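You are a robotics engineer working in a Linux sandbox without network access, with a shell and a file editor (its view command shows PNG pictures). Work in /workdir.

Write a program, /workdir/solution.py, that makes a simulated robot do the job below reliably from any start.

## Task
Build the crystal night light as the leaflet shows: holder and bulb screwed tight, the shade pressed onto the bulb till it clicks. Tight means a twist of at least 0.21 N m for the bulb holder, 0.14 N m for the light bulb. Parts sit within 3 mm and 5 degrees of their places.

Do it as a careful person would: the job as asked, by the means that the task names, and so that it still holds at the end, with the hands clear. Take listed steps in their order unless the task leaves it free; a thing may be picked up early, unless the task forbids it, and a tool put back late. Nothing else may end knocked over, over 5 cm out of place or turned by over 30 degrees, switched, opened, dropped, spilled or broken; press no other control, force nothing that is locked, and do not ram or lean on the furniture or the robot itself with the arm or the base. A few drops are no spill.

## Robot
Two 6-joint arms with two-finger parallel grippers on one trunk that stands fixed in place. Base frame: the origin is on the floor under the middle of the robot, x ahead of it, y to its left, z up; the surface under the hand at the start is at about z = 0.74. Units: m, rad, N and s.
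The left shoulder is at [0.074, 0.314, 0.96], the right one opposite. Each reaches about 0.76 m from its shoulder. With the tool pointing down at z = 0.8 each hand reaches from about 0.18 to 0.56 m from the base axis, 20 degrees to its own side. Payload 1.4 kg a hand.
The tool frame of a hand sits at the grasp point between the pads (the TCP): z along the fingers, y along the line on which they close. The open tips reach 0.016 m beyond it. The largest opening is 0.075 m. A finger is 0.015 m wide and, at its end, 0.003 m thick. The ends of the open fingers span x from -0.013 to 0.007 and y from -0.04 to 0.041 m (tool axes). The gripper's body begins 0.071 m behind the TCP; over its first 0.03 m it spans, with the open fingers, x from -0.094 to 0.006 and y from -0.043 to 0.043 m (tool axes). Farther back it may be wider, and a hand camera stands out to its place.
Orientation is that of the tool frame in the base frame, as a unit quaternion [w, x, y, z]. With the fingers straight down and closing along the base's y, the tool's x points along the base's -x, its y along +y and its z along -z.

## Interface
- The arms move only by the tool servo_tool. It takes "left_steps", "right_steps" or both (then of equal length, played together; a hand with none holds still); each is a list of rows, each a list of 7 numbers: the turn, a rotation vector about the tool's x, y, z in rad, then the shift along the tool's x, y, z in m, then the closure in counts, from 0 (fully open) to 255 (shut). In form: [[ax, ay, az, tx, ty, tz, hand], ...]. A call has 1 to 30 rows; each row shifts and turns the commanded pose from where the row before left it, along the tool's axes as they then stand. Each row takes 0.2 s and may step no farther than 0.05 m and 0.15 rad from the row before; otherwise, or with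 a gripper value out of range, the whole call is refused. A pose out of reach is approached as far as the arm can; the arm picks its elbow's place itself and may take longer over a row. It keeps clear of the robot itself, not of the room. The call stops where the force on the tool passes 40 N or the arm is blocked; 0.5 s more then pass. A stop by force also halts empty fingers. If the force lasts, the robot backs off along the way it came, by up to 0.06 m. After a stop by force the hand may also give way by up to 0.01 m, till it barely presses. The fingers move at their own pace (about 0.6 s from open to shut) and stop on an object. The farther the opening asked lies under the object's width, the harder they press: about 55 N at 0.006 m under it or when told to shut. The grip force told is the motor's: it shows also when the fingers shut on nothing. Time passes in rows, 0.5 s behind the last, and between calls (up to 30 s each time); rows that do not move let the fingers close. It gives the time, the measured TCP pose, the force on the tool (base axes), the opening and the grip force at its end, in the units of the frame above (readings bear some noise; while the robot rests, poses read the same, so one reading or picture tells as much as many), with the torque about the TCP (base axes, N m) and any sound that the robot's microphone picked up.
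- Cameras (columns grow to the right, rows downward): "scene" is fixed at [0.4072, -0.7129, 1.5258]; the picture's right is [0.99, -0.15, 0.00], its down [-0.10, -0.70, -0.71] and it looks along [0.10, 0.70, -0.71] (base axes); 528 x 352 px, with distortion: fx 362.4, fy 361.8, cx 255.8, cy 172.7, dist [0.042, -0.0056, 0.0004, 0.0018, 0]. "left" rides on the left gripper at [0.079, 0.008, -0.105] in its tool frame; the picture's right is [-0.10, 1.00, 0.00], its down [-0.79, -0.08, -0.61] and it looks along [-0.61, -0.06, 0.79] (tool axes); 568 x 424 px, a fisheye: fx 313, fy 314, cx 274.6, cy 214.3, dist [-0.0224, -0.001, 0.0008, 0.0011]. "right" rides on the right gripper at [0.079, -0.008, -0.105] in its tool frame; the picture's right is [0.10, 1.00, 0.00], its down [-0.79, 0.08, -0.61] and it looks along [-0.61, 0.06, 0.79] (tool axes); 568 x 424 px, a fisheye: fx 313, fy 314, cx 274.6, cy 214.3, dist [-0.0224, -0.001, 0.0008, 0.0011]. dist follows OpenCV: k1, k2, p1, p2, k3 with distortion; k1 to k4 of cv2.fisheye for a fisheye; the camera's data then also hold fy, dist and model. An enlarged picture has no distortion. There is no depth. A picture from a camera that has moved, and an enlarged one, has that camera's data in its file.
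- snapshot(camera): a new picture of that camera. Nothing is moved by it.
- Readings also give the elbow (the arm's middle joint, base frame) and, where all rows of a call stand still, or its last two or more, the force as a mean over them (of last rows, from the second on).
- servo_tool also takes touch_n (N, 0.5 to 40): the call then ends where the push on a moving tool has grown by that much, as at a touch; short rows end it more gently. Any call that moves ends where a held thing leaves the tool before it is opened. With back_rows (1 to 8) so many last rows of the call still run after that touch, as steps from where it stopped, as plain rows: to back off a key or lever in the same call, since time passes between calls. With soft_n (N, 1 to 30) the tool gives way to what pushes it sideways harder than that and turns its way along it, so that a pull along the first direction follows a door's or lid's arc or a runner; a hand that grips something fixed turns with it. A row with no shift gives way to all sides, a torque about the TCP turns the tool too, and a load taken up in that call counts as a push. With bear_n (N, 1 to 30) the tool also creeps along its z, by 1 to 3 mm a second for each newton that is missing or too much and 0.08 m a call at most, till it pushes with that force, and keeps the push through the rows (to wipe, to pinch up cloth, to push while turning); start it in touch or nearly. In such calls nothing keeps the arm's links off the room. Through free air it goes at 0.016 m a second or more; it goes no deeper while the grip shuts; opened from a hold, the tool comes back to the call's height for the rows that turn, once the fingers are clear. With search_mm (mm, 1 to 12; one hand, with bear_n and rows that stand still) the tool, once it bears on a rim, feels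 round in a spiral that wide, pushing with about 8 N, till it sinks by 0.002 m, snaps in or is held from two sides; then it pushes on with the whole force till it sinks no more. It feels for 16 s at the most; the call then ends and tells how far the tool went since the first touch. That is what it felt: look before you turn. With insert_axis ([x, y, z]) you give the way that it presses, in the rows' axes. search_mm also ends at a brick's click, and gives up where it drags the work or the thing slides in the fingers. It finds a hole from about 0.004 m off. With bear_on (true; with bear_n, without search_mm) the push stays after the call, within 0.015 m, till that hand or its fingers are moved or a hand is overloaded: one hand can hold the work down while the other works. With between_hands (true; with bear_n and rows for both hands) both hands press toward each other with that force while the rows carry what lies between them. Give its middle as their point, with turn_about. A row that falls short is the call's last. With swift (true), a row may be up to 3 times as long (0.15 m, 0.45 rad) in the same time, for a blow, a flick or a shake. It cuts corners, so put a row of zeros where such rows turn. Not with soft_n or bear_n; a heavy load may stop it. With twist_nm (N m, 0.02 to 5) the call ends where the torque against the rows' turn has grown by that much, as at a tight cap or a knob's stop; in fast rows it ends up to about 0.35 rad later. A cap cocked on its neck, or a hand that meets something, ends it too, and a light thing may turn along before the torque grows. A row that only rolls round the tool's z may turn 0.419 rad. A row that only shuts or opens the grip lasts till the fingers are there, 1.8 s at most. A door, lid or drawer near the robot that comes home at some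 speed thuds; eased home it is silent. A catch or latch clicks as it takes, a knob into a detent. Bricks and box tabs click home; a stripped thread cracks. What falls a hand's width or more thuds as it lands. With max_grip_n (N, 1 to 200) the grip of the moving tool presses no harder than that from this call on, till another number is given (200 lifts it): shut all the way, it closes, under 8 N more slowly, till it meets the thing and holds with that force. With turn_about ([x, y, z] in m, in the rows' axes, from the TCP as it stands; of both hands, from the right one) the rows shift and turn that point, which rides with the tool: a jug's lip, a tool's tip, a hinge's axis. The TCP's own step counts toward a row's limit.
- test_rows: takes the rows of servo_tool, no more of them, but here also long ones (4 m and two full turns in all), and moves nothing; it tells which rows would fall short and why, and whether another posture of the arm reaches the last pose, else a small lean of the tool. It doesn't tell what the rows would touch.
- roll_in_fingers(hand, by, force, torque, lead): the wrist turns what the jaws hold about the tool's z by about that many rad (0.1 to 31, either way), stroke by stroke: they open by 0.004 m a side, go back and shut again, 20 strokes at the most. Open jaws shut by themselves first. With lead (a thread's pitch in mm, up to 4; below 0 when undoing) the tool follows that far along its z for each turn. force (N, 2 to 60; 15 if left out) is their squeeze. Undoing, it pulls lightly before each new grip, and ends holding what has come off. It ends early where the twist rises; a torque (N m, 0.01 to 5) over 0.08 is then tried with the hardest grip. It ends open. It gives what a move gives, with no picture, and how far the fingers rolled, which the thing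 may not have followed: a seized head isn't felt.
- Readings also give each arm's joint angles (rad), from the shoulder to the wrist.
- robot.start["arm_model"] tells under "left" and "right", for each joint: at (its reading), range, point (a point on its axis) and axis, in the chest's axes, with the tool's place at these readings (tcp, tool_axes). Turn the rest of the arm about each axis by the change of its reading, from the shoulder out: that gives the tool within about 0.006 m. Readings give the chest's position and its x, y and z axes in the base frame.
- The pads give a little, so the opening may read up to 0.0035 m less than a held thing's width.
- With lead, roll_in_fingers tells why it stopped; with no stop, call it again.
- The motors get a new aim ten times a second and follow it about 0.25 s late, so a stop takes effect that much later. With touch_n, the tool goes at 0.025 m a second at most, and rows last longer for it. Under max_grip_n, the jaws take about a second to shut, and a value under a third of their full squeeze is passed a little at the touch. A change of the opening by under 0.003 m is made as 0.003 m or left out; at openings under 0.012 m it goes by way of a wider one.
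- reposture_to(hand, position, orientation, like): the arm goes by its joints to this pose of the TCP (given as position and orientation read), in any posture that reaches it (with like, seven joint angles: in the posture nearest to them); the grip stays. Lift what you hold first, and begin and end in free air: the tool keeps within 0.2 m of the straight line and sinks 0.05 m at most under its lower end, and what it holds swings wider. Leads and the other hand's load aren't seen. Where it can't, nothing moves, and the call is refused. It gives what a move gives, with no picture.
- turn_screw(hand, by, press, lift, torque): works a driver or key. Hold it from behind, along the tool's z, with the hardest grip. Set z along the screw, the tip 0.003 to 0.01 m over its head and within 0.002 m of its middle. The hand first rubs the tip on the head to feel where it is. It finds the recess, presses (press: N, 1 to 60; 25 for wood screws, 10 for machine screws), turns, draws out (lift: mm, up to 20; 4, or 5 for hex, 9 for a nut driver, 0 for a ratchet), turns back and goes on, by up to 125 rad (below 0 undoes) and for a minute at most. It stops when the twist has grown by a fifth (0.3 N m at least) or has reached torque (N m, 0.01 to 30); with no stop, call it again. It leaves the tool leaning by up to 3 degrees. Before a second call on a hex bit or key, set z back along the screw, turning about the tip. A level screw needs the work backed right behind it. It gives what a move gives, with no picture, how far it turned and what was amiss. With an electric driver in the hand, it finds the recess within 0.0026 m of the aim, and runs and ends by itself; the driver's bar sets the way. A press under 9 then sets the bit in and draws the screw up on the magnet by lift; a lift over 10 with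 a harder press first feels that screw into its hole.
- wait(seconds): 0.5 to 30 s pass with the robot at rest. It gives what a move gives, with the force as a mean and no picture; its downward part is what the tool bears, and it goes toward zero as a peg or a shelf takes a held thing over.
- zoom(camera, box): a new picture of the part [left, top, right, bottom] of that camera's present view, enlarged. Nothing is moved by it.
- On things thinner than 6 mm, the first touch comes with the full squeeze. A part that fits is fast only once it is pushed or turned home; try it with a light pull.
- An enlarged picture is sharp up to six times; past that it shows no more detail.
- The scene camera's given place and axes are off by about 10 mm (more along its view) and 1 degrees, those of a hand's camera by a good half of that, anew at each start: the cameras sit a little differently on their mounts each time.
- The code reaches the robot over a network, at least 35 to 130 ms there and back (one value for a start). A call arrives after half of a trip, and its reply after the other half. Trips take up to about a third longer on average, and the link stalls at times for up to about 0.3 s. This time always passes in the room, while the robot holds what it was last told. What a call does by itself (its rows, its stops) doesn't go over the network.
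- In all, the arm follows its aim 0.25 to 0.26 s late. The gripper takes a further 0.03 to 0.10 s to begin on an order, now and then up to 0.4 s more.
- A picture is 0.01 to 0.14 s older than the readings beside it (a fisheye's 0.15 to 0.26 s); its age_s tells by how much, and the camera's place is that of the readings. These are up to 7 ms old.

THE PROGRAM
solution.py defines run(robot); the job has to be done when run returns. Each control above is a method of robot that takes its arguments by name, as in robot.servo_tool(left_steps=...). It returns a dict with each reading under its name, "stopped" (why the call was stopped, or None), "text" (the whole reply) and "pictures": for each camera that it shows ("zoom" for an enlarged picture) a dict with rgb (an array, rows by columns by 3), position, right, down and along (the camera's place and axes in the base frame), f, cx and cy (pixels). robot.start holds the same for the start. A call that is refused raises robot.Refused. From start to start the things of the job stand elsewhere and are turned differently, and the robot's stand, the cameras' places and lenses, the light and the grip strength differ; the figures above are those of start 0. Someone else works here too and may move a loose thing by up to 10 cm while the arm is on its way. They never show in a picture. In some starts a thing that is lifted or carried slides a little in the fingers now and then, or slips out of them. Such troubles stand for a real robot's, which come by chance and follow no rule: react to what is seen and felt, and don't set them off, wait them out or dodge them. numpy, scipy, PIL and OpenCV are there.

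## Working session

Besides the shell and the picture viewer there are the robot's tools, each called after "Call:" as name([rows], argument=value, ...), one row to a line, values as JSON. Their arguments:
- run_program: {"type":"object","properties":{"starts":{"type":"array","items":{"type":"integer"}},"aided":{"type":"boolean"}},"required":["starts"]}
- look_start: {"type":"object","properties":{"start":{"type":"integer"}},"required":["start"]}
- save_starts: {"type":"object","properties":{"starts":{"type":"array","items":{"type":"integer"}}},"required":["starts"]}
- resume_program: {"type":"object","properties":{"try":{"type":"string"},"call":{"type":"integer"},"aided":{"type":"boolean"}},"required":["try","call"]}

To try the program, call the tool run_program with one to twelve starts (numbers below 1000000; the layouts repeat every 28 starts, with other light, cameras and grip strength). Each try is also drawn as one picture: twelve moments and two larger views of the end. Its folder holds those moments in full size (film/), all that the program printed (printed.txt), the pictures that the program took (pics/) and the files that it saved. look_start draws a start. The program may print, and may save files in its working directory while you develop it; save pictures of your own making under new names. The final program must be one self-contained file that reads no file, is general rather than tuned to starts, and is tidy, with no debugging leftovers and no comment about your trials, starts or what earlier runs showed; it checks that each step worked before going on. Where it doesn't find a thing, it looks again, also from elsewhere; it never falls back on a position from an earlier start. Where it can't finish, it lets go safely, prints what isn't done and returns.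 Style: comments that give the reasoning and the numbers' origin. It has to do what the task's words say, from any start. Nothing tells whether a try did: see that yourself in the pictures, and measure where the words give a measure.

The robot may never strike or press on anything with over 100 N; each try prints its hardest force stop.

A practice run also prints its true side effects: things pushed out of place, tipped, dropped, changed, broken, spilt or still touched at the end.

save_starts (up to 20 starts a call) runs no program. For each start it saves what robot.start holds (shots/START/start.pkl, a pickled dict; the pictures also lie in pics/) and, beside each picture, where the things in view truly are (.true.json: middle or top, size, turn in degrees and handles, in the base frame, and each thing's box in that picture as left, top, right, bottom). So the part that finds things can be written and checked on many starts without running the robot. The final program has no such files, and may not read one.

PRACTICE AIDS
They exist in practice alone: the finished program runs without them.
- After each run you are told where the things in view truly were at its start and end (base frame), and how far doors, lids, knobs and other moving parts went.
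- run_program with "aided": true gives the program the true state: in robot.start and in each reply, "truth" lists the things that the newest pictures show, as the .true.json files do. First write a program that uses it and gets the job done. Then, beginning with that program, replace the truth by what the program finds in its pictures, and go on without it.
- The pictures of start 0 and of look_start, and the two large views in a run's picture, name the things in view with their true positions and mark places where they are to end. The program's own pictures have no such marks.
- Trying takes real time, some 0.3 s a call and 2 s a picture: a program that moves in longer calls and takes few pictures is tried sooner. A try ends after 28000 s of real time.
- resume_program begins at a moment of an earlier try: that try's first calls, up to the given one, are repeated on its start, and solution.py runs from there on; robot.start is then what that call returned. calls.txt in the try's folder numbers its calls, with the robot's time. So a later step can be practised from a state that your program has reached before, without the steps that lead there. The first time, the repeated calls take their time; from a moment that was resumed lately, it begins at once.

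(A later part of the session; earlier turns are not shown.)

```bash
cd /workdir && cat src/c_view.py src/e_room.py; cat ed.py; cat t53.py t54.py tl.py
```

```text
# ----------------------------------------------------------------------------------------------
# Pictures and fitting
# ----------------------------------------------------------------------------------------------
class View:
    """A picture with its lens and its camera's pose (eye; axes as columns right, down, along)."""

    def __init__(self, picture, eye=None, axes=None):
        self.rgb = np.asarray(picture["rgb"])[..., :3].astype(np.float32)
        self.size = np.array(self.rgb.shape[1::-1])
        self.f = np.array([picture["f"], picture.get("fy", picture["f"])], float)
        self.c = np.array([picture["cx"], picture["cy"]], float)
        self.k = np.array(picture["dist"], float) if picture.get("model") == "fisheye" else None
        self.eye = np.array(picture["position"], float) if eye is None else eye
        self.axes = nearest_rotation(np.c_[picture["right"], picture["down"], picture["along"]]) if axes is None else axes
        self.free = cv2.erode((self.rgb.max(2) > 0).astype(np.uint8), np.ones((3, 3))) > 0
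        self.free = cv2.morphologyEx(self.free.astype(np.uint8), cv2.MORPH_CLOSE, np.ones((15, 15))) > 0
        self.q = self.tool = self.opening = None
        self.screens = []  # other things, which may stand in the way
        self.cache = {}

    def bend(self, t):
        return 1 + t ** 2 * (self.k[0] + t ** 2 * (self.k[1] + t ** 2 * (self.k[2] + t ** 2 * self.k[3])))

    def project(self, points):
        x = (np.asarray(points) - self.eye) @ self.axes
        if self.k is None:
            return x[..., :2] / np.maximum(x[..., 2:], 1e-3) * self.f + self.c
        r = np.hypot(x[..., :1], x[..., 1:2]) + 1e-12
        t = np.minimum(np.arctan2(r, x[..., 2:]), 1.5)
        return x[..., :2] / r * t * self.bend(t) * self.f + self.c

    def rays(self, pixels):
        x = (np.asarray(pixels, float) - self.c) / self.f
        if self.k is None:
            return unit(np.concatenate([x, np.ones_like(x[..., :1])], -1)) @ self.axes.T
        r = np.hypot(x[..., :1], x[..., 1:]) + 1e-12
        t = r
        for _ in range(4):
            t = r / self.bend(t)
        return np.concatenate([x / r * np.sin(t), np.cos(t)], -1) @ self.axes.T

    def scale(self, point):
        """Pixels to the metre at that point."""
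        d = point - self.eye
        return self.f[0] / (norm(d) if self.k is not None else max(d @ self.axes[:, 2], 0.02))

    def usable(self, pixels):
        u = np.round(pixels).astype(int)
        inside = np.all((u > 2) & (u < self.size - 3), -1)
        u = np.clip(u, 0, self.size - 1)
        return inside & self.free[u[..., 1], u[..., 0]]

    def covered(self, points):
        """Whether the camera's own hand is in the way of those points."""
        if self.tool is None:
            return np.zeros(points.shape[:-1], bool)
        x, eye = (points - self.tool[0]) @ self.tool[1], (self.eye - self.tool[0]) @ self.tool[1]
        way = x - eye
        # The fingers' sides toward the camera: 3 mm thick at the end, 8 mm at 15 mm behind the TCP.
        t = (0.007 - eye[0]) / np.minimum(way[..., 0], -1e-9)
        at = eye + t[..., None] * way
        out = np.abs(at[..., 1]) - self.opening / 2
        hidden = (t < 1) & (at[..., 2] < 0.017) & (out < np.interp(at[..., 2], [-0.05, -0.015, 0.016], [0.025, 0.0095, 0.0045]))
        hidden &= (out > -0.0005) | (at[..., 2] < -0.058)
        # Their pads, whose far edges slope back at 45 degrees.
        t = (np.sign(way[..., 1]) * (self.opening / 2 + 0.001) - eye[1]) / (way[..., 1] + 1e-12)
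        at = eye + t[..., None] * way
        hidden |= (t > 0) & (t < 1) & (at[..., 2] < 0.017) & (at[..., 0] < 0.008) & (at[..., 0] > at[..., 2] - 0.026)
        for other in self.screens:
            hidden |= other.shape.hides(points.reshape(-1, 3), self.eye, other.centre, other.axis).reshape(hidden.shape)
        return hidden

    def channels(self, blur):
        """Brightness and two colour differences."""
        if blur not in self.cache:
            r, g, b = cv2.split(cv2.GaussianBlur(self.rgb, (0, 0), blur))
            self.cache[blur] = cv2.merge([(r + g + b) / 3, 1.2 * (r - b), 1.2 * (g - (r + b) / 2)])
        return self.cache[blur]

    def directions(self, shrink, spread):
        """Edge directions as doubled-angle vectors, near unit length on any clear edge."""
        if (shrink, spread) not in self.cache:
            img = self.channels(0.7 * shrink)[::shrink, ::shrink]
            gx, gy = (cv2.Sobel(img, -1, *d) / (8 * img[..., :1] + 200) for d in ((1, 0), (0, 1)))
            field = np.dstack([(gx * gx - gy * gy).sum(2), 2 * (gx * gy).sum(2)])
            field /= (gx * gx + gy * gy).sum(2, keepdims=True) + 0.02 ** 2
            field *= self.free[::shrink, ::shrink, None]
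            self.cache[shrink, spread] = cv2.GaussianBlur(field, (0, 0), spread)
        return self.cache[shrink, spread]

    def agreement(self, points, ways, shrink, spread):
        """How well the edges at rows of points run along those ways, as a mean for each row."""
        u = self.project(points)
        x, y = np.moveaxis(unit(self.project(points + 1e-4 * ways) - u), 2, 0)
        field = cv2.remap(self.directions(shrink, spread), (u / shrink).astype(np.float32), None, cv2.INTER_LINEAR)
        return np.mean(field[..., 0] * (y * y - x * x) - field[..., 1] * 2 * x * y, 1)

    def lines(self, shape, centre, axis, spacing):
        """A part's outline in this picture: points, tangents, weights, pixels and normals."""
        points, tangents, weights = shape.outline(centre, axis, self.eye, spacing)
        u = self.project(points)
        t = unit(self.project(points + 1e-4 * tangents) - u)
        return points, tangents, weights, u, np.c_[-t[:, 1], t[:, 0]]

    def edges(self, u, normals, reach, blur):
        """Edge strength along each normal, at whole pixels from -reach to reach."""
        s = np.arange(-reach - 1, reach + 2)[None, :, None]
        along = np.c_[normals[:, 1], -normals[:, 0]][:, None] * 1.5 * blur
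        grid = (u[:, None] + s * normals[:, None]).astype(np.float32)
        img = self.channels(blur)
        v = sum(cv2.remap(img, (grid + k * along).astype(np.float32), None, cv2.INTER_LINEAR,
                          borderMode=cv2.BORDER_REPLICATE) for k in (-1, 0, 1)) / 3
        contrast = np.linalg.norm(v[:, 2:] - v[:, :-2], axis=2) / (v[..., 0].mean(1, keepdims=True) + 25)
        return contrast * blur * self.usable(grid[:, 1:-1])


class Fit:
    """A part's pose as one picture shows it: the share of its outline that is shown there, and the
    share of that which lies on edges (score).  Since a third does so by chance, what speaks for
    the pose is the length of outline matched beyond that (support)."""

    def __init__(self, shape, centre, axis, score=0.0, info=None, shown=1.0, length=0.0):
        self.shape, self.centre, self.axis = shape, np.array(centre, float), np.array(axis, float)
        self.score, self.info, self.shown, self.support = score, info, shown, (score - 1 / 3) * length


def search(view, shape, poses, radius, keep=3):
    """Slides the outline of each trial pose over the picture, up to radius (m) across the view."""
    scale = view.scale(poses[0][0])
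    shrink = int(np.clip(scale * shape.radius / 22, 1, 6))
    pad = int(radius * scale / shrink) + 2
    field = view.directions(shrink, 0.9)
    found = []
    for centre, axis in poses:
        _, _, w, u, n = view.lines(shape, centre, axis, max(shape.reach / 14, 2 * shrink / scale))
        if len(u) < 8:
            continue
        cell = np.round(u / shrink).astype(int)
        lo, hi = cell.min(0), cell.max(0) + 1
        stamp = np.zeros((*(hi - lo)[::-1], 2), np.float32)
        np.add.at(stamp, (cell[:, 1] - lo[1], cell[:, 0] - lo[0]),
                  w[:, None] * np.c_[n[:, 0] ** 2 - n[:, 1] ** 2, 2 * n[:, 0] * n[:, 1]])
        if (hi - lo).max() > 900:
            continue
        window = cv2.warpAffine(field, np.float32([[1, 0, pad - lo[0]], [0, 1, pad - lo[1]]]),
                                tuple(int(x) for x in hi - lo + 2 * pad), flags=cv2.INTER_NEAREST)
        _, best, _, at = cv2.minMaxLoc(cv2.matchTemplate(window, stamp, cv2.TM_CCORR))
        mid = view.project(centre)
        move = swing(view.rays(mid), view.rays(mid + (np.array(at) - pad) * shrink))
        found.append(Fit(shape, view.eye + move @ (centre - view.eye), move @ axis, best / w.sum()))
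    return sorted(found, key=lambda f: -f.score)[:keep]


def refine(view, start, place=0.01, lean=0.2, first=0.0012):
    """Pulls the outline onto the edges.  place (m) and lean (rad) tie it to its starting pose."""
    shape, centre, axis = start.shape, start.centre.copy(), start.axis.copy()
    scale = view.scale(centre)
    fine = max(0.8, scale * 1.2e-4)
    blur = 0.7 if fine < 1 else 1.0
    spacing = max(shape.reach / 40, 2.5 / scale)
    for width in np.r_[np.geomspace(max(first * scale, 1.5 * fine), fine, 7), fine]:
        points, tangents, w, u, n = view.lines(shape, centre, axis, spacing)
        ok = view.usable(u) & ~view.covered(points)
        shown = w[ok].sum() / max(w.sum(), 1)
        if ok.sum() < 12:
            return Fit(shape, centre, axis, 0.0, None, shown)
        points, tangents, w, u, n = points[ok], tangents[ok], w[ok], u[ok], n[ok]
        reach = int(2.5 * width) + 2
        g = view.edges(u, n, reach, blur)
        s = np.arange(1 - reach, reach)
        peak = (g[:, 1:-1] >= g[:, :-2]) & (g[:, 1:-1] > g[:, 2:])
        merit = peak * g[:, 1:-1] ** 2 / (g[:, 1:-1] ** 2 + 0.025 ** 2) * np.exp(-0.25 * (s / width) ** 2)
        k, i = np.argmax(merit * g[:, 1:-1] ** 0.3, 1), np.arange(len(u))
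        a, b, c = g[i, k], g[i, k + 1], g[i, k + 2]
        off = s[k] + np.clip(0.5 * (a - c) / (a - 2 * b + c - 1e-9), -0.5, 0.5)
        sure = merit[i, k] * np.exp(0.25 * (s[k] ** 2 - off ** 2) / width ** 2)

        # An edge point and the eye span a plane with the tangent; the model point belongs in it.
        plane = unit(np.cross(view.rays(u + off[:, None] * n), tangents))
        e = np.array(across(axis))
        jac = np.c_[plane, np.cross(points - centre, plane) @ e.T]
        gap = np.sum(plane * (points - view.eye), 1)
        weight = w * sure * (scale / width) ** 2 * min(1, 40 / len(u))
        info = jac.T @ (jac * weight[:, None])
        tie = np.array([place ** -2] * 3 + [lean ** -2] * 2)
        drift = np.r_[centre - start.centre, e @ cross(start.axis, axis)]
        step = -np.linalg.solve(info + np.diag(tie), jac.T @ (weight * gap) + tie * drift)
        centre, axis = centre + step[:3], turn(step[3:] @ e) @ axis
    lift = np.zeros((5, 6))
    lift[:3, :3], lift[3:, 3:] = np.eye(3), e
    return Fit(shape, centre, axis, float(w @ sure / w.sum()), lift.T @ info @ lift, shown, w.sum() * spacing)


def bore_scores(view, fit, axes):
    """How well each of those axes suits a glass ball.  The glass bends all lines inside it, yet the
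    bore's sides still run its way through the picture, 8 mm from the middle, and the ring at its
    nearer end shows true up to 54 degrees from the line of sight."""
    shape, toward = fit.shape, unit(view.eye - fit.centre)
    shrink = max(1, int(view.scale(fit.centre) * 0.00035))
    phi = np.arange(0, 180, 2) * DEG
    ways = (np.c_[np.cos(phi), np.sin(phi)] @ np.array(across(toward)))[:, None]
    normals = np.cross(toward, ways)
    along, aside = (a.reshape(-1, 1) for a in np.meshgrid(np.linspace(-0.6, 0.6, 9) * shape.radius, np.linspace(-0.009, 0.009, 19)))
    band = view.agreement(fit.centre + along * ways + aside * normals, ways, shrink, 1.0)
    scores = band.max() * np.exp(-(axes @ normals[band.argmax(), 0] / (7 * DEG)) ** 2)

    facing = np.abs(axes @ toward) > np.cos(54 * DEG)
    ends = (axes * np.sign(axes @ toward)[:, None])[facing, None]
    e, phi = unit(np.cross(ends, ways[0])), np.arange(32)[:, None] * np.pi / 16
    out = np.cos(phi) * e + np.sin(phi) * np.cross(ends, e)
    rings = np.full(len(axes), 0.22)  # where no ring can show, it counts like a chance likeness
    rings[facing] = sum(view.agreement(fit.centre + ends * height + radius * out, np.cross(ends, out), shrink, 1.0) / 2
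                        for radius, height in ((0.0055, shape.top - 0.001), (0.0065, shape.top)))
    return scores + rings


# ----------------------------------------------------------------------------------------------
# The room: what stands where, and how near the hand comes to it
# ----------------------------------------------------------------------------------------------
TABLE = 0.74
BOARD = 0.008  # thickness of the two parts boards

# Each shape as rounded drums (radius, bottom, top, rounding; mm), for keeping clear of it.
SOLIDS = {
    COLLAR: [(17, -6, 6, 1)], LARGE_BALL: [(23, -23, 23, 23)], BEAD: [(12, -6, 6, 1)],
    SMALL_BALL: [(18.5, -18.5, 18.5, 18.5)], DISH: [(34, -11, -5, 1), (11, -11, 11, 0)],
    SLEEVE: [(11, -19, 19, 0)], HOLDER: [(15, -19, 19, 0)], BULB: [(21, -7, 35, 21), (8, -35, 0, 2)],
    FOOT: [(52, 0, 18, 2), (25, 0, 27, 5), (5, 0, 196, 0)],
    SHADE: [(62, -47, -10, 0), (52, -10, 30, 0), (7.3, 0, 47, 1)],
}


class Thing:
    """A part in its place; score tells how well it was recognised there, and is 0 once it is lost."""

    def __init__(self, shape, centre, axis, score=1.0):
        self.shape, self.centre, self.axis = shape, np.array(centre, float), np.array(axis, float)
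        self.score, self.mark = score, None

    def distance(self, points):
        rel = points - self.centre
        z = rel @ self.axis
        r = np.sqrt(np.maximum(np.sum(rel * rel, -1) - z * z, 0))
        best = np.inf
        for radius, lo, hi, soft in np.array(SOLIDS[self.shape]) * 1e-3:
            a, b = r - radius + soft, np.abs(z - (lo + hi) / 2) - (hi - lo) / 2 + soft
            best = np.minimum(best, np.hypot(np.maximum(a, 0), np.maximum(b, 0)) + np.minimum(np.maximum(a, b), 0) - soft)
        return best

    def hull(self):
        """Points on its surface, but for those on anything as thin as the rod."""
        out = leaning(np.full(16, np.pi / 2), np.arange(16) * np.pi / 8)[:2].T @ np.array(across(self.axis))
        r, z = (a[self.shape.r > 0.006, None, None] for a in (self.shape.r, self.shape.z))
        return (self.centre + r * out + z * self.axis).reshape(-1, 3)


class Box:
    def __init__(self, centre, half, axes=np.eye(3)):
        self.centre, self.half, self.axes = np.array(centre, float), np.array(half, float), axes

    def distance(self, points):
        d = np.abs((points - self.centre) @ self.axes) - self.half
        return np.linalg.norm(np.maximum(d, 0), axis=-1) + np.minimum(d.max(-1), 0)

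    def outside(self, points):
        """Distance from its outline, seen from above; negative over it."""
        d = (np.abs((points - self.centre) @ self.axes) - self.half)[..., :2]
        return np.linalg.norm(np.maximum(d, 0), axis=-1) + np.minimum(d.max(-1), 0)


class Room:
    def __init__(self):
        self.things, self.boards, self.studs, self.front = {}, [], [], 0.0
        # The robot's own beam, trunk and shoulders, as far out as test_rows keeps the hand from them.
        self.walls = [Box([0, 0, 0.822], [0.171, 0.435, 0.027]), Box([0, 0, 0.7], [0.045, 0.18, 0.37]),
                      Box([0.02, 0.3, 0.93], [0.085, 0.08, 0.045]), Box([0.02, -0.3, 0.93], [0.085, 0.08, 0.045])]

    def add_board(self, board, studs):
        self.boards.append(board)
        self.studs += [Box(board.centre + board.axes @ [x, y, (BOARD + height) / 2], [width / 2, width / 2, height / 2], board.axes)
                       for x, y, width, height in np.array(studs) * 1e-3]

    def level(self, point):
        """Height of the surface under a point."""
        return TABLE + BOARD * any(b.outside(point) < 0 for b in self.boards)

    def rest_height(self, thing):
        """The height that a resting thing's middle must have, and how sure that is."""
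        shape = thing.shape
        if shape is FOOT:
            return TABLE, 0.0005
        out = min([b.outside(thing.centre) for b in self.boards], default=1)
        if shape.radius < abs(out) and out < 0.1:
            return self.level(thing.centre) + shape.depth(thing.axis) - 0.0005, 0.0012
        return TABLE + BOARD / 2 + shape.depth(thing.axis), 0.005

    def floor_distance(self, points):
        return np.min([points[..., 2] - TABLE] + [b.distance(points) for b in self.boards], 0)

    def distance(self, points, skip=()):
        """Distance to all that stands on the table and the boards."""
        others = [t for s, t in self.things.items() if s not in skip] + self.studs + self.walls
        return np.min([np.ones(points.shape[:-1])] + [t.distance(points) for t in others], 0)


# The hand as spheres (x, y, z, radius; mm, tool axes).  A finger's y counts from its pad.
FINGER = np.array([(4.5, 1.5, 14.5, 1.5), (-4.5, 1.5, 14.5, 1.5), (4.5, 2, 6, 2.5), (-11, 2, 6, 2.5), (4, 3, -5, 3.5),
                   (-8, 3, -5, 3.5), (-20, 3, -5, 3.5), (2, 5, -20, 6), (-15, 5, -20, 6), (-32, 5, -20, 6),
                   (0, 10, -38, 10), (-28, 10, -38, 10), (-55, 10, -38, 10), (-3, 11, -56, 13),
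                   (-42, 11, -56, 13), (-78, 11, -58, 13)]) * 1e-3
BODY = np.array([(x, y, -81, 16) for x in (-79, -56, -33, -9) for y in (-30, -10, 10, 30)]
                + [(-44, 0, -118, 40), (-44, 0, -160, 40), (20, 0, -118, 10), (45, 0, -118, 10),
                   (68, 0, -115, 12), (84, 0, -111, 19)]) * 1e-3
TIPS = np.tile(np.arange(len(FINGER)) < 7, 2)  # the spheres that come near the surface in a grasp


def hand_spheres(opening):
    fingers = np.r_[FINGER, FINGER]
    fingers[:, 1] = (fingers[:, 1] + opening / 2) * np.repeat([1, -1], len(FINGER))
    return np.r_[fingers, BODY]


def edit(path,*pairs):
    s=open(path).read()
    for a,b in zip(pairs[::2],pairs[1::2]):
        if isinstance(a,tuple):
            i=s.index(a[0]);k=s.index(a[1],i) if a[1] else len(s);assert s.count(a[0])==1,a[0];s=s[:i]+b+s[k:]
        else:
            assert s.count(a)==1,(s.count(a),a);s=s.replace(a,b)
    open(path,'w').write(s)
from dev import *
import re
D=[]
for run in sorted(glob.glob('runs/039_start*')+glob.glob('runs/041_start*')):
    L=open(run+'/log.txt').read().split('\n');run=run[5:]
    if not os.path.exists('runs/'+run+'/data.pkl'): continue
    E={e[0]:e for e in load(run) if e[1]=='rod'};out=[]
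    for i,l in enumerate(L):
        m=re.match(r'\d+ #(\d+) rod (\S+)/\S+ rod \[(.*?)\]',l)
        if m:
            e=E[int(m[1])];d=np.array(m[3].split(),float);c=e[4][0][1];s=unit(flat(c-e[3]['eye']))
            lean=angle(e[3]['tool'][1][:,2],-UP)/DEG
            nxt=next((x for x in L[i:] if ' down ' in x or 'TROUBLE' in x),'');after=next((x for x in L[L.index(nxt,i)+1:] if 'TROUBLE' in x or 'seat' in x),'') if nxt else ''
            ok='TROUBLE' not in nxt and 'seat' in after
            first=' way ' in L[i-2]
            D.append(dict(run=run,e=e,prior=c-d/1000,ok=ok,first=first,lean=lean,part=L[i-1].split('/')[0][-11:-5]))
            out.append(('| %s L%.0f%s '%(D[-1]['part'][-4:],lean,'' if ok else ' MISS') if first else '')+'%.0f,%.0f,z%.0f'%(d@s,d@cross(UP,s),c[2]*1000-936))
    print(run[-3:],*out[:20])
pickle.dump(D,open('v/rods.pkl','wb'))
from dev import *
run,t0,t1=sys.argv[1],float(sys.argv[2]),float(sys.argv[3])
M=[m for m in pickle.load(open('runs/%s/moves.pkl'%run,'rb')) if t0<=m['t']<=t1]
ref=forward(M[0]['q'],M[0]['side'])[0]
np.set_printoptions(precision=1)
for m in M:
    s=m['side'];print('%.0f'%m['t'],m['n'],(forward(m['q'],s)[0]-ref)*1e3,'dc',np.round((m['c']-m['c0'])*1e3).astype(int),'dq',np.round((m['q']-m['q0'])*1e3).astype(int),'lead',np.round((m['c']-m['q'])*1e3).astype(int),np.array(m['F']))
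print('lag',friction_lag(M[-1]['q'])*1e3,M[0]['q'])
# usage: tl.py run n1 n2 ... [-r] : montage of debug pictures
import sys,subprocess
run=sys.argv[1];ns=sys.argv[2:]
cols=min(4,len(ns));subprocess.run(['python3','mont.py','v/a.png',str(cols),str(min(1,1400/cols/568))]+['runs/%s/d%03d.jpg'%(run,int(n)) for n in ns])
```

```bash
cd /workdir && cat dev.py; grep -n "STEP 7" -A70 runs/041_start112/log.txt | grep -v TRUTH | cut -c1-220 | head -90
```

```text
import pickle,glob,os,time,sys
for f in sorted(glob.glob('/workdir/src/[a-w]*_*.py')): exec(open(f).read())
np.set_printoptions(precision=2,suppress=True,linewidth=170)
def draw(v,fits,text='',size=None,crop=None):
    im=np.clip(v.rgb,0,255).astype(np.uint8).copy()
    for f,col in zip(fits,[(255,0,0),(0,255,0),(0,255,255),(255,0,255)]*9):
        _,_,w,u,n=v.lines(f.shape,f.centre,f.axis,5/v.scale(f.centre))
        for p in u:
            if np.abs(p).max()<5000: cv2.circle(im,tuple(int(x) for x in np.round(p*16)),8,col,-1,cv2.LINE_AA,4)
    if crop:
        f=fits[0];c=v.project(f.centre);r=f.shape.reach*v.scale(f.centre)*crop
        k=(size or 400)/2/r;im=cv2.warpAffine(im,np.float32([[k,0,k*(r-c[0])],[0,k,k*(r-c[1])]]),(size or 400,)*2,flags=cv2.INTER_CUBIC)
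    elif size: im=cv2.resize(im,(size,int(size*im.shape[0]/im.shape[1])),interpolation=cv2.INTER_AREA)
    for i,t in enumerate(text.split('\n')): cv2.putText(im,t,(3,12+13*i),0,.42,(255,255,0),1,cv2.LINE_AA)
    return im
def sheet(ims,out,cols):
    h=max(i.shape[0] for i in ims);w=max(i.shape[1] for i in ims);M=np.zeros((h*((len(ims)+cols-1)//cols),w*cols,3),np.uint8)
    for k,i in enumerate(ims): M[k//cols*h:k//cols*h+i.shape[0],k%cols*w:k%cols*w+i.shape[1]]=i
    cv2.imwrite('/workdir/v/'+out,M[...,::-1])
SH={s.name:s for s in [COLLAR,LARGE_BALL,BEAD,SMALL_BALL,DISH,SLEEVE,HOLDER,BULB,FOOT,SHADE]}
def axes_all(tilts,step=20):
    return [leaning(t*DEG,a) for t in tilts for a in np.arange(0,2*np.pi,2*np.pi/max(1,int(360*np.sin(t*DEG)/step)))]
def load(run):
    out=[];f=open(f'/workdir/runs/{run}/data.pkl','rb')
    while True:
        try: out.append(pickle.load(f))
        except Exception: return out
def mkview(e):
    n,tag,png,d,fits=e
    pic=dict(rgb=cv2.imdecode(png,1),f=d['f'][0],fy=d['f'][1],cx=d['c'][0],cy=d['c'][1])
    if d['k'] is not None: pic.update(model='fisheye',dist=d['k'])
    v=View(pic,d['eye'],d['axes']);v.q,v.tool,v.opening=d['q'],d['tool'],d['opening'];v.screens=[Thing(SH[a],b,c) for a,b,c in d.get('screens',[])];return v
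SH['rod']=ROD
class FakeRobot:
    def __init__(s,n=19): s.start=pickle.load(open(f'/workdir/shots/{n}/start.pkl','rb'))
def offline(path,n=19):
    j=Job(FakeRobot(n));robot=j.robot
    class U(pickle.Unpickler):
        def persistent_load(u,k): return robot if k=='robot' else SH.get(k)
        def find_class(u,m,k): return globals()[k] if k in globals() and 'numpy' not in m else super().find_class(m,k)
    j.__dict__.update(U(open('/workdir/runs/'+path+'.pkl','rb')).load())
    j.say=lambda *w:print(*w)
    return j
215:462 ##### STEP 7 call 378 cpu 57
216-475 #130 holder 0.49/1.00 inspect [-2.   0.5  5.1] 87.89 4.949
217-475 TROUBLE the bulb holder is not where it was
218-475 LOCATE bulb holder
219-478 #131 holder 0.72/1.00 new [ 404.5 -357.7  766.8] 89.25 4.058 0.7834 0.56
221-484 #134 holder 0.76/1.00 inspect [-0.4  1.   2.4] 89.34 0.4436
222-484   margin 0.2914 [0.76, 0.47] 89.34
223-484 === grasp bulb holder right  0.6973 (75, np.int64(0)) 14.34
225-488 #135 holder 0.78/1.00 measure [ 0.7 -0.1 -1.5] 0.2552
226-490 #136 holder 0.80/1.00 measure [ 1.  -0.2  0.2] 0.2369
227-491 #137 holder 0.81/1.00 measure [-1.4  0.3  0.1] 0.1687
228-493 at grasp 0.9934 1 [-0.4 -1.1  0.3]
229-494 gripped 0.0292 15
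230-  STOP stopped in row 5 (right hand): the held thing left the tool; the commanded pose is now the measured one
231-496 TROUBLE the bulb holder is not where it was
232-496 LOCATE bulb holder
233-502 #138 holder 0.75/1.00 new [ 425.9 -372.2  766.4] 89.02 3.696 0.7631 0.56
235-508 #141 holder 0.73/1.00 inspect [-0.8  1.4  1.9] 89.99 1.042
236-508   margin 0.3162 [0.73, 0.41] 89.99
237-508 === grasp bulb holder right  1.203 (55, np.int64(1)) 34.99
239-512 #142 holder 0.77/1.00 measure [ 0.4 -0.  -0.6] 0.7601
240-514 #143 holder 0.83/1.00 measure [ 0.1 -0.5  0.5] 0.3494
241-515 #144 holder 0.87/1.00 measure [0.3 0.3 0.2] 0.1902
242-520 at grasp 0.9605 4 [ 0.1  1.2 -0.6]
243-522 gripped 0.0294 10.4
244-523 #145 holder 0.74/0.96 hold [ 0.1 -0.  -0.9] 0.6369 [ 0.9 -0.   8.1] 53.72 0.07002
245-523 set_on 53.72 74.05 4.045
246-531 #146 holder 0.78/0.94 hold [ 1.2 -0.   2.4] 0.4652 [ 2.1 -0.1 10.5] 53.27 -0.04596
247-531 #147 sleeve 0.77/0.96 measure [-0.4  4.8  4.7] 1.795
248-535   step 0.7369
249-535 #148 holder 0.78/0.94 hold [ 0.   0.  -0.1] 0.02482 [ 2.1 -0.  10.4] 53.28 -0.02646
250-535 #149 sleeve 0.75/0.97 measure [-0.5  0.1 -0.5] 0.9311
251-540   step 0.4744
252-541   step 0.9519
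253-542   on [1.3 2.7 0.3]
255-542 #150 holder 0.78/0.95 hold [-0.   0.  -0.2] 1.092 [ 2.1  0.  10.2] 54.35 -0.2283
256-546   turned [-0.4 -0.3 -0.5]
258-548 #151 holder 0.69/1.00 on lamp [0.1 0.8 5. ]
259-557 #152 p dish 0.78/0.72 measure [ 3.9 -4.  -4.7] 1.004
260-561 #153 p dish 0.83/0.71 measure [-0.8  0.4 -0.6] 0.9056
261-565 steady 0.6039 -34.96
262-567 steadied 0.067
264-567 screw 25 130
265-571 #154 holder 0.69/1.00 measure [-2.6  1.5  0.7] 1.297
266-573 #155 sleeve 0.82/0.73 measure [-0.8  1.   1.6] 1.117
267-573 #156 holder 0.71/1.00 measure [-0.4 -0.5  0.9] 0.9412
268-573   gap 4.818
269-582   stroke True {} 127.6 [-2.6  1.5  2.3] 0.0298 0.06 -0.04488 0.02 None
271-592   stroke True {} 127.6 [0.3 0.1 3.1] 0.0294 0.07 -0.04428 -0.04 None
273-602   stroke True {} 127.9 [ 1.4 -0.   1.9] 0.0292 0.04 -0.03956 0 None
275-612   stroke True {} 127.8 [ 1.9 -1.5  2.2] 0.0296 0.05 -0.04091 0.04 None
277-622   stroke True {} 127.7 [ 1.3 -1.4  3. ] 0.0294 0.06 -0.04391 0 None
279-625 #157 sleeve 0.74/0.78 measure [-0.2 -1.  -0.5] 0.7774
280-625 #158 holder 0.71/1.00 measure [ 0.7 -0.  -3.1] 1.048
281-625   gap 2.207
282-634   stroke True {} 127.6 [-0.9  0.3  3.4] 0.0291 0.05 -0.04704 0 None
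284-644   stroke True {} 127.6 [ 0.5 -0.3  3.7] 0.0296 0.05 -0.04568 -0.01 None
```

```bash
cd /workdir && for s in 112 116; do echo "== $s"; awk '/STEP 8/{f=1} f' runs/041_start$s/log.txt | grep -E "stroke|gap|TROUBLE|screw |STOP|STEP" | cut -c1-150 | head -42; done
```

```text
== 112
733 ##### STEP 8 call 503 cpu 67
834 screw 25 130
840   gap 8.966
849   stroke True {} 127.7 [ 0.6  0.8 -1. ] 0.0401 0.05 -0.04459 0.05 None
859   stroke True {} 127.6 [ 0.6  0.3 -0.9] 0.0403 0.05 -0.04422 0.11 None
869   stroke True {} 127.5 [ 1.5 -0.2 -1.8] 0.0408 0.05 -0.04612 0.07 None
879   stroke True {} 127.2 [ 1.5 -0.4 -2.3] 0.0393 0.02 -0.05021 0.02 None
889   stroke True {} 128 [ 1.2 -0.1 -1.6] 0.041 0.07 -0.0386 0.06 None
892   gap 4.253
901   stroke True {} 127.6 [-1.5  1.6 -1.8] 0.0399 0.08 -0.04606 0.03 None
911   stroke True {} 127.5 [ 0.7 -0.4 -2.1] 0.0405 0.06 -0.04679 0.05 None
922   stroke True {} 127.7 [ 5.1 -2.1 -0.4] 0.0399 0.38 -0.04232 -0.23 None
  STOP stopped in row 18 (right hand): the held thing left the tool; the commanded pose is now the measured one
938 TROUBLE the right arm was stopped: stopped in row 18 (right hand): the held thing left the tool; the commanded pose is now the measured one
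959 screw 25 130
965   gap 1.042
974   stroke True {} 130.7 [12.6 -9.9  1.4] 0.0294 0.03 0.01054 -0.03 None
979 TROUBLE the night light foot is not where it was
1006 screw 25 130
1012   gap 1.158
  STOP stopped in row 16 (right hand): the held thing left the tool; the commanded pose is now the measured one
1027 TROUBLE the right arm was stopped: stopped in row 16 (right hand): the held thing left the tool; the commanded pose is now the measured one
1050 screw 25 130
1055   gap 1.16
1064   stroke True {} 126 [ 1.3 -0.4 -3.5] 0.0405 0.32 -0.07088 -0.18 None
1067   gap 1.346
  STOP stopped in row 18 (right hand): the held thing left the tool; the commanded pose is now the measured one
1082 TROUBLE the right arm was stopped: stopped in row 18 (right hand): the held thing left the tool; the commanded pose is now the measured one
1098 screw 25 130
1104   gap 0.9826
  STOP stopped in row 16 (right hand): the held thing left the tool; the commanded pose is now the measured one
  STOP stopped in row 4 (right hand): the held thing left the tool; the commanded pose is now the measured one
1116 TROUBLE the right arm was stopped: stopped in row 16 (right hand): the held thing left the tool; the commanded pose is now the measured one
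1132 screw 25 130
1138   gap 0.9271
  STOP stopped in row 18 (right hand): the held thing left the tool; the commanded pose is now the measured one
1152 TROUBLE the right arm was stopped: stopped in row 18 (right hand): the held thing left the tool; the commanded pose is now the measured one
1169 screw 25 130
1174   gap 1.014
  STOP stopped in row 10 (right hand): the held thing left the tool; the commanded pose is now the measured one
1187 TROUBLE the right arm was stopped: stopped in row 10 (right hand): the held thing left the tool; the commanded pose is now the measured one
== 116
646 ##### STEP 8 call 446 cpu 59
712 screw 35 130
718   gap 8.754
727   stroke True {} 125 [-1.  -1.6 -0.3] 0.04 0.07 -0.0711 0.05 None
737   stroke True {} 125.3 [-2.5 -0.7  0.4] 0.0406 0.07 -0.07211 0.05 None
747   stroke True {} 125.7 [-0.6 -1.5  1.7] 0.0406 0.05 -0.06602 0.04 None
757   stroke True {} 125.3 [-0.7 -1.8  1.3] 0.04 0.07 -0.06767 0.01 None
767   stroke True {} 125.2 [ 0.1 -1.4  0.1] 0.0406 0.05 -0.06962 0.01 None
770   gap 4.202
779   stroke True {} 126 [-1.2 -1.7  0.7] 0.0394 0.06 -0.06036 0.01 None
790   stroke True {} 125.7 [ 1.1 -2.3  1.2] 0.041 0.05 -0.06164 -0.02 None
800   stroke True {} 124.9 [ 0.3 -2.2  0.4] 0.039 0.29 -0.07173 -0.17 None
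  STOP stopped in row 18 (right hand): the held thing left the tool; the commanded pose is now the measured one
816 TROUBLE the right arm was stopped: stopped in row 18 (right hand): the held thing left the tool; the commanded pose is now the measured one
838 screw 30 130
844   gap 0.6701
  STOP stopped in row 18 (right hand): the held thing left the tool; the commanded pose is now the measured one
  STOP stopped in row 7 (right hand): the held thing left the tool; the commanded pose is now the measured one
858 TROUBLE the right arm was stopped: stopped in row 18 (right hand): the held thing left the tool; the commanded pose is now the measured one
885 screw 30 130
891   gap 1.693
901   stroke True {} 129.5 [ 5.7 -3.2 -3.4] 0.039 0.21 -0.009639 -0.08 None
911   stroke True {} 129.7 [ 9.3 -4.9 -3.5] 0.0374 0.14 -0.003263 -0.06 None
915   gap 1.125
923   stroke True {} 129.4 [18.8 -7.7  1. ] 0.0272 0.02 -0.01099 -0.03 None
  STOP stopped in row 10 (right hand): the held thing left the tool; the commanded pose is now the measured one
928 TROUBLE the night light foot is not where it was
959 screw 30 130
965   gap 1.073
974   stroke True {} 127.2 [10.3 -5.2 -3.2] 0.04 0.17 -0.04141 -0.14 None
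977   gap 1.459
986   stroke True {} 131.8 [18.8 -8.6  0.2] 0.0314 0.05 0.02674 -0.08 None
992 TROUBLE the night light foot is not where it was
1024 screw 30 130
1031   gap 0.831
1040   stroke True {} 129.4 [ 3.8 -3.6 -2.9] 0.0406 0.15 -0.01098 -0.04 None
1043   gap 1.22
1052   stroke True {} 129.5 [18.4 -7.4  0.5] 0.0323 0.13 -0.01055 -0.13 None
1058 TROUBLE the night light foot is not where it was
1088 screw 25 130
1094   gap 1.026
1103   stroke True {} 128.7 [10.1 -4.3 -2.5] 0.04 0.17 -0.02629 -0.15 None
```

```bash
cd /workdir && for s in 112 113 116 117 118 119 121 122 126 129; do echo "== $s"; awk '/STEP 7/{f=1} /STEP 8/{f=0} f' runs/041_start$s/log.txt | grep -E "stroke|gap" | awk '{ if ($2=="gap") printf "[gap %.1f] ", $3; else if ($4=="{}") printf "%.0f ", $5; else printf "s%.0f%s ", $6, ($3=="True"?"":"!") }'; echo; done
```

```text
== 112
[gap 4.8] 128 128 128 128 128 [gap 2.2] 128 128 128 128 [gap -0.1] s51 s50 s50 s50 s40! s-0! s12! 
== 113
[gap 4.2] 128 128 128 128 128 [gap 1.7] 128 127 128 [gap 0.1] s50 s50 s50 s50 s50 s51 s50 s37! s8! s2! 
== 116
[gap 3.5] 127 127 128 128 128 [gap 1.7] 128 128 128 [gap 0.9] 128 128 [gap -0.4] s50 s50 s8! s3! 
== 117
[gap 4.7] 128 129 129 128 129 [gap 1.3] 127 128 [gap 0.3] 128 [gap 0.4] 127 [gap 0.3] s50 s51 s50 s49 s30! s2! s1! 
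== 118
[gap 3.9] 128 127 128 127 127 [gap 2.5] 127 127 127 128 127 [gap -0.2] s51 s49 s15! s3! 
== 119
[gap 4.6] 129 128 128 128 128 [gap 1.4] 128 128 128 [gap 0.7] 128 [gap -0.1] s51 s51 s51 s50 s37! s2! s1! 
== 121
[gap 4.8] 128 127 127 127 129 [gap 1.7] 128 127 128 [gap -0.1] s50 s50 s50 s50 s50 s50 s49 s28! s1! s2! 
== 122
[gap 4.4] 128 128 129 128 128 [gap 1.3] 129 128 [gap 0.9] 128 128 [gap -0.7] s51 s51 s51 s50 s49 s4! s2! 
== 126
[gap 4.2] 128 128 128 128 129 [gap 2.0] 128 128 128 128 [gap -0.6] s51 s51 s51 s51 s44! s5! s2! 
== 129
[gap 4.1] 129 129 128 128 128 [gap 1.9] 127 128 128 128 [gap 0.4] 128 [gap -0.5] s50 s50 s21! s2! s12! 
```

```bash
cd /workdir && for s in 116 117 118 119 122; do echo "== $s"; awk '/STEP 8/{f=1} /STEP 9/{f=0} f' runs/041_start$s/log.txt | grep -E "twist_nm" | cut -c1-150 | tail -5; done; echo; for s in 112 118; do awk '/STEP 7/{f=1} /STEP 8/{f=0} f' runs/041_start$s/log.txt | grep -E "twist_nm" | cut -c1-150 | tail -4; done; ls runs/041_start116 | grep -v "^d[0-9]"
```

```text
== 116
1124   stroke False {'twist_nm': 0.32} 0.7246 [-0.1 -1.4 -0.8] 0.04 0.07 0 -0.09 None
1127   stroke False {'twist_nm': 0.32} -0.04256 [-0.2 -1.4 -1.5] 0.0397 0.09 0 -0.11 None
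== 117
1268   stroke False {'twist_nm': 0.32} 0.4628 [-1.3 -5.  -1.4] 0.0404 0.12 0 -0.12 None
1272   stroke False {'twist_nm': 0.32} 0.2193 [ 0.7  1.1 -0. ] 0.0404 0.09 0 -0.07 None
== 118
970   stroke False {'twist_nm': 0.32} 1.189 [-1.6 -3.6 -2.4] 0.0408 0.01 0 -0.09 None
973   stroke False {'twist_nm': 0.32} 0.1687 [-0.1  0.7 -0.6] 0.041 0.08 0 -0.14 None
== 119
1137   stroke False {'twist_nm': 0.32} 1.152 [-2.1 -5.7 -1.8] 0.0398 0.03 0 -0.04 None
1141   stroke False {'twist_nm': 0.32} -0.2182 [-0.9  1.8 -0.6] 0.04 0.04 0 -0.08 None
== 122
838   stroke False {'twist_nm': 0.32} 1.401 [-4.7 -1.8 -2. ] 0.0408 -0.16 0 0.09 None
841   stroke False {'twist_nm': 0.32} 0.332 [-0.7  0.2 -2.1] 0.0408 -0.12 0 0 None

704   stroke True {'twist_nm': 0.42} 50.2 [ 0.7 -0.8  2.7] 0.0289 0.22 -0.03112 -0.1 None
713   stroke False {'twist_nm': 0.42} 40.27 [-0.9 -2.8  2. ] 0.0291 -0.22 0 0.19 None
717   stroke False {'twist_nm': 0.42} -0.09292 [-1.1 -0.8 -0.1] 0.0289 -0.08 0 0.08 None
723   stroke False {'twist_nm': 0.42} 12.07 [ 0.1 -1.4  0.7] 0.0289 0.01 0 -0.01 None
674   stroke True {'twist_nm': 0.42} 50.51 [-0.1 -1.1  5.7] 0.029 0.11 -0.02741 -0.04 None
685   stroke True {'twist_nm': 0.42} 49.34 [-0.4 -1.3  5.2] 0.029 0.34 -0.04661 -0.12 None
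690   stroke False {'twist_nm': 0.42} 15.05 [ 0.4 -2.5  6.3] 0.029 -0.04 0 -0.02 None
694   stroke False {'twist_nm': 0.42} 2.904 [ 0.2  0.3 -0.3] 0.029 -0.04 0 0 None
calls.txt
data.pkl
film
film.png
log.txt
moves.pkl
pics
printed.txt
solution.py
state0.pkl
state1.pkl
state2.pkl
state3.pkl
state4.pkl
state5.pkl
state6.pkl
state7.pkl
state8.pkl
state9.pkl
```

```bash
cd /workdir && grep -nE "step|down|TROUBLE|STEP [1-7]" runs/041_start121/log.txt | sed -n 1,40p | cut -c1-140
```

```text
31:67 ##### STEP 1 call 61 cpu 26
57:139   step 0.005 0.9085 4 [ 0.7 -0.2 -1.2]
58:143   step -0.004 0.4558 3 [-0.2 -0.2 -0.1]
59:145   down [ 0.3  0.4 -0.8]
66:156 ##### STEP 2 call 118 cpu 31
82:192   step 0.005 0.8967 3 [ 0.2 -0.7  1.3]
83:197   step -0.004 0.9744 4 [ 0.4 -0.4 -1.9]
84:198   down [ 0.6 -0.1  1. ]
91:211 ##### STEP 3 call 160 cpu 35
107:257   step 0.005 0.38 7 [-0.1  0.3 -0.1]
108:262   step -0.004 7.773 4 [ 3.6 -5.1  3.6]
109:264   down [  7.6 -11.2  13.2]
111:266 TROUBLE the brass bead has not gone onto the rod
117:282   step 0.005 0.9099 4 [ 0.7  0.2 -0.2]
118:287   step -0.004 7.876 4 [ 2.6 -5.7  3.9]
119:289   down [  6.4 -11.3  13.7]
121:291 TROUBLE the brass bead has not gone onto the rod
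139:339   step 0.005 0.7247 2 [ 0.6  0.1 -1.1]
140:341   step -0.004 0.697 2 [-0.2 -0.1 -1. ]
141:342   down [ 0.3  0.9 -5. ]
148:354 ##### STEP 4 call 274 cpu 44
164:395   step 0.005 0.701 7 [-0.4  0.4  1.2]
165:396   step -0.004 0.6087 1 [0.4 0.2 0.3]
166:397   down [ 0.8 -0.8 -3.9]
173:409 ##### STEP 5 call 316 cpu 49
191:442   step 0.005 0.4321 1 [0.1 0.3 0.9]
192:447   step -0.004 1.45 4 [0.3 1.1 0.7]
193:448   down [ 0.9 -0.1  0.4]
199:454 ##### STEP 6 call 352 cpu 53
215:503   step 0.005 0.8589 4 [ 0.1 -0.5 -1.7]
216:508   step -0.004 1.101 4 [ 0.7 -0.6  0.8]
217:509   down [ 1.4 -1.4  2.7]
223:514 ##### STEP 7 call 398 cpu 56
239:548   step 0.8941
242:557   step 1.563
243:563   step 0.8185
246:566 TROUBLE the bulb holder has not gone onto its thread
250:575   step 0.8273
253:577   step 0.2589
254:585   step 3.413
```

```bash
cd /workdir && python3 t54.py 041_start121 248 264; python3 t54.py 041_start121 135 146; python3 t54.py 041_start121 185 199
```

```text
249 2 [0. 0. 0.] dc [  0  67   0 -25   0  20] dq [  3  16   2 -23   1  18] lead [ 6 17 30 -2 14 16] [ 0.8 -0.2  0.6]
251 2 [ 0.   0.7 -1.7] dc [  0   0   0  35   0 -43] dq [ 0  3  0  3  0 -9] lead [  6  14  30  30  14 -17] [-0.8  0.8 -0.6]
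252 2 [-1.3  3.6 -3.1] dc [  0 -35   0  12   0  -8] dq [  0   0   0  14   0 -12] lead [  6 -21  30  29  14 -14] [ 0.5 -0.8 -0.7]
253 2 [-0.1  1.8 -2.1] dc [  0  -5   0 -49   0  28] dq [  0   0   0 -10   0   1] lead [  6 -26  30 -11  14  13] [ 1.7 -1.2 -0.5]
254 2 [-0.1  1.8 -2.1] dc [ 0 -8  8  0  0  4] dq [0 0 0 0 0 0] lead [  6 -34  38 -11  14  16] [ 1.8 -1.2  0.4]
256 2 [-0.6  2.3 -2.1] dc [ 0 -8  8  0  0  4] dq [ 0 -7 11 -9  0  2] lead [  6 -36  34  -2  14  18] [ 1.7 -2.9  0.8]
257 2 [-1.4  3.5 -1.2] dc [ 0 -6  5  0  0  0] dq [ 0 -7  7 -1  0  0] lead [  6 -35  33  -1  14  18] [ 1.8 -2.6  0.8]
258 2 [ 0.9 -0.  -5.8] dc [  0  72   0 -20   0   0] dq [  0  14   1 -20   0   2] lead [ 6 23 32 -1 14 16] [-0.4  1.1  2.6]
259 2 [ 1.3 -0.  -5.7] dc [ 0  0 15  0  0  0] dq [ 0  0  0 -1  2  0] lead [ 6 23 47  0 12 16] [-0.6  0.7  4. ]
261 2 [ 2.1 -1.6 -6.4] dc [ 0  0 16  0  0  6] dq [  0   0   7 -16   2  12] lead [ 6 23 55 16 10 10] [-0.2 -0.1  8.4]
262 2 [ 2.1 -1.6 -6.4] dc [ 0  0  0 29  0  0] dq [0 0 0 0 0 0] lead [ 6 23 55 45 10 10] [0.7 0.  5.5]
264 5 [ 6.3 -8.  -7.7] dc [  0   3   5 -93 -29 -37] dq [  0   4  14 -51  -4 -12] lead [  6  22  47   3 -15 -15] [ 0.1 -0.9  1.9]
lag [ 8.  21.6 16.  24.  13.  12. ] [1.  0.4 1.5 0.6 1.6 0. ]
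135 2 [0. 0. 0.] dc [ 0 60  0 -9 -9  0] dq [ 0 17  2 -3 -5 -2] lead [ -5  11   9 -30 -13 -15] [-0.1  1.   0.3]
136 2 [ 0.9 -2.2  1.4] dc [  0 -34   0  -9   0  36] dq [  0   0   0 -11  -2   5] lead [ -5 -22   9 -28 -11  16] [ 1. -2.  0.]
138 2 [ 0.8 -2.3  1.4] dc [ 0 -8  7  0  0  0] dq [0 0 0 0 0 2] lead [ -5 -30  15 -28 -11  14] [ 0.6 -1.8 -0.4]
139 2 [ 1.2 -2.   2.6] dc [ 0 -8  3  0  0  0] dq [-1 -3  0  0  0  0] lead [ -4 -35  18 -28 -11  14] [ 1.4 -1.7  0.5]
140 3 [ 0.  -1.  -5.9] dc [  0   0  33 -36   0   6] dq [  0  -4  42 -43  -2   1] lead [ -4 -31   9 -21  -9  19] [ 1.8 -3.   0.1]
142 2 [-0.3 -1.1 -5.9] dc [ 0  0  0 -4  0  0] dq [ 0  0  0  0 -2  0] lead [ -4 -31   9 -25  -7  19] [ 0.7 -1.6 -0.1]
143 2 [ 0.2 -1.8 -5.4] dc [  0   0   0  -4   0 -36] dq [ 0  0  0 -4  0 -1] lead [ -4 -31   9 -25  -7 -16] [ 1.2 -1.7 -0.4]
145 5 [  0.4  -1.3 -17.1] dc [ 19  58  43 -45  39  -6] dq [  2  10  33 -40   6  -5] lead [ 13  17  20 -30  25 -18] [1.1 0.5 0.8]
lag [ 8.  20.4 16.  24.8 13.  12. ] [1.  0.3 1.6 0.5 1.5 0. ]
186 2 [0. 0. 0.] dc [ 0  0  0 58  0 -4] dq [ 0  7 -6 25 -2 -7] lead [ -9  14  -9   3 -13 -15] [-2.3  1.5 -2.3]
187 2 [ 1.5 -1.3  3. ] dc [  0 -39   0 -31   0   0] dq [-1  0 -8  0  0 -1] lead [ -8 -25  -1 -29 -13 -14] [-1.   0.  -0.9]
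189 2 [ 3.2 -2.4 -4.1] dc [ 0 53  0 -7 -3 30] dq [-4 21 -7  0 -7  1] lead [ -4   7   6 -36  -9  15] [-1.4  1.6 -1.7]
191 3 [ 4.5 -6.3 -4.9] dc [  0 -54  55 -50   0  22] dq [  0  -5  22 -44  -2  18] lead [ -4 -42  39 -42  -7  19] [ 1.7 -2.3 -0.2]
192 2 [ 1.9 -2.8 -0.6] dc [  0 -23  20   0   0   0] dq [  0 -24  19  -2   0   3] lead [ -4 -41  40 -40  -7  16] [ 1.9 -3.8 -0.5]
193 2 [  0.8  -2.1 -13.7] dc [  0  80   0   0  -8 -43] dq [  0  19  16 -12  -5  -8] lead [ -4  20  24 -28  -9 -19] [ 0.3 -0.3 -0.2]
194 2 [  1.   -1.9 -13.7] dc [  0 -42   0  -5   0 -13] dq [  0   0   0   0  -2 -13] lead [ -4 -22  24 -33  -7 -18] [ 0.8 -1.8 -0.7]
196 2 [  1.3  -2.2 -13.4] dc [ 0 -6  0 -5  0 -5] dq [ 0  0  0 -2 -1 -6] lead [ -4 -27  24 -35  -6 -18] [-0.6 -1.2 -0.9]
197 2 [  2.1  -3.  -12.8] dc [ 0 -7  0  0  0 -3] dq [ 0  0  0 -5  0 -4] lead [ -4 -34  24 -30  -6 -17] [ 1.1 -2.1 -0.1]
198 1 [  2.   -2.5 -20.9] dc [ 17  -8  47 -55  38  44] dq [  0  -2  38 -43   4  10] lead [ 13 -40  33 -42  27  17] [ 1.9 -2.2 -1.1]
lag [ 8.  20.6 16.  24.6 13.  12. ] [1.  0.3 1.6 0.6 1.6 0. ]
```

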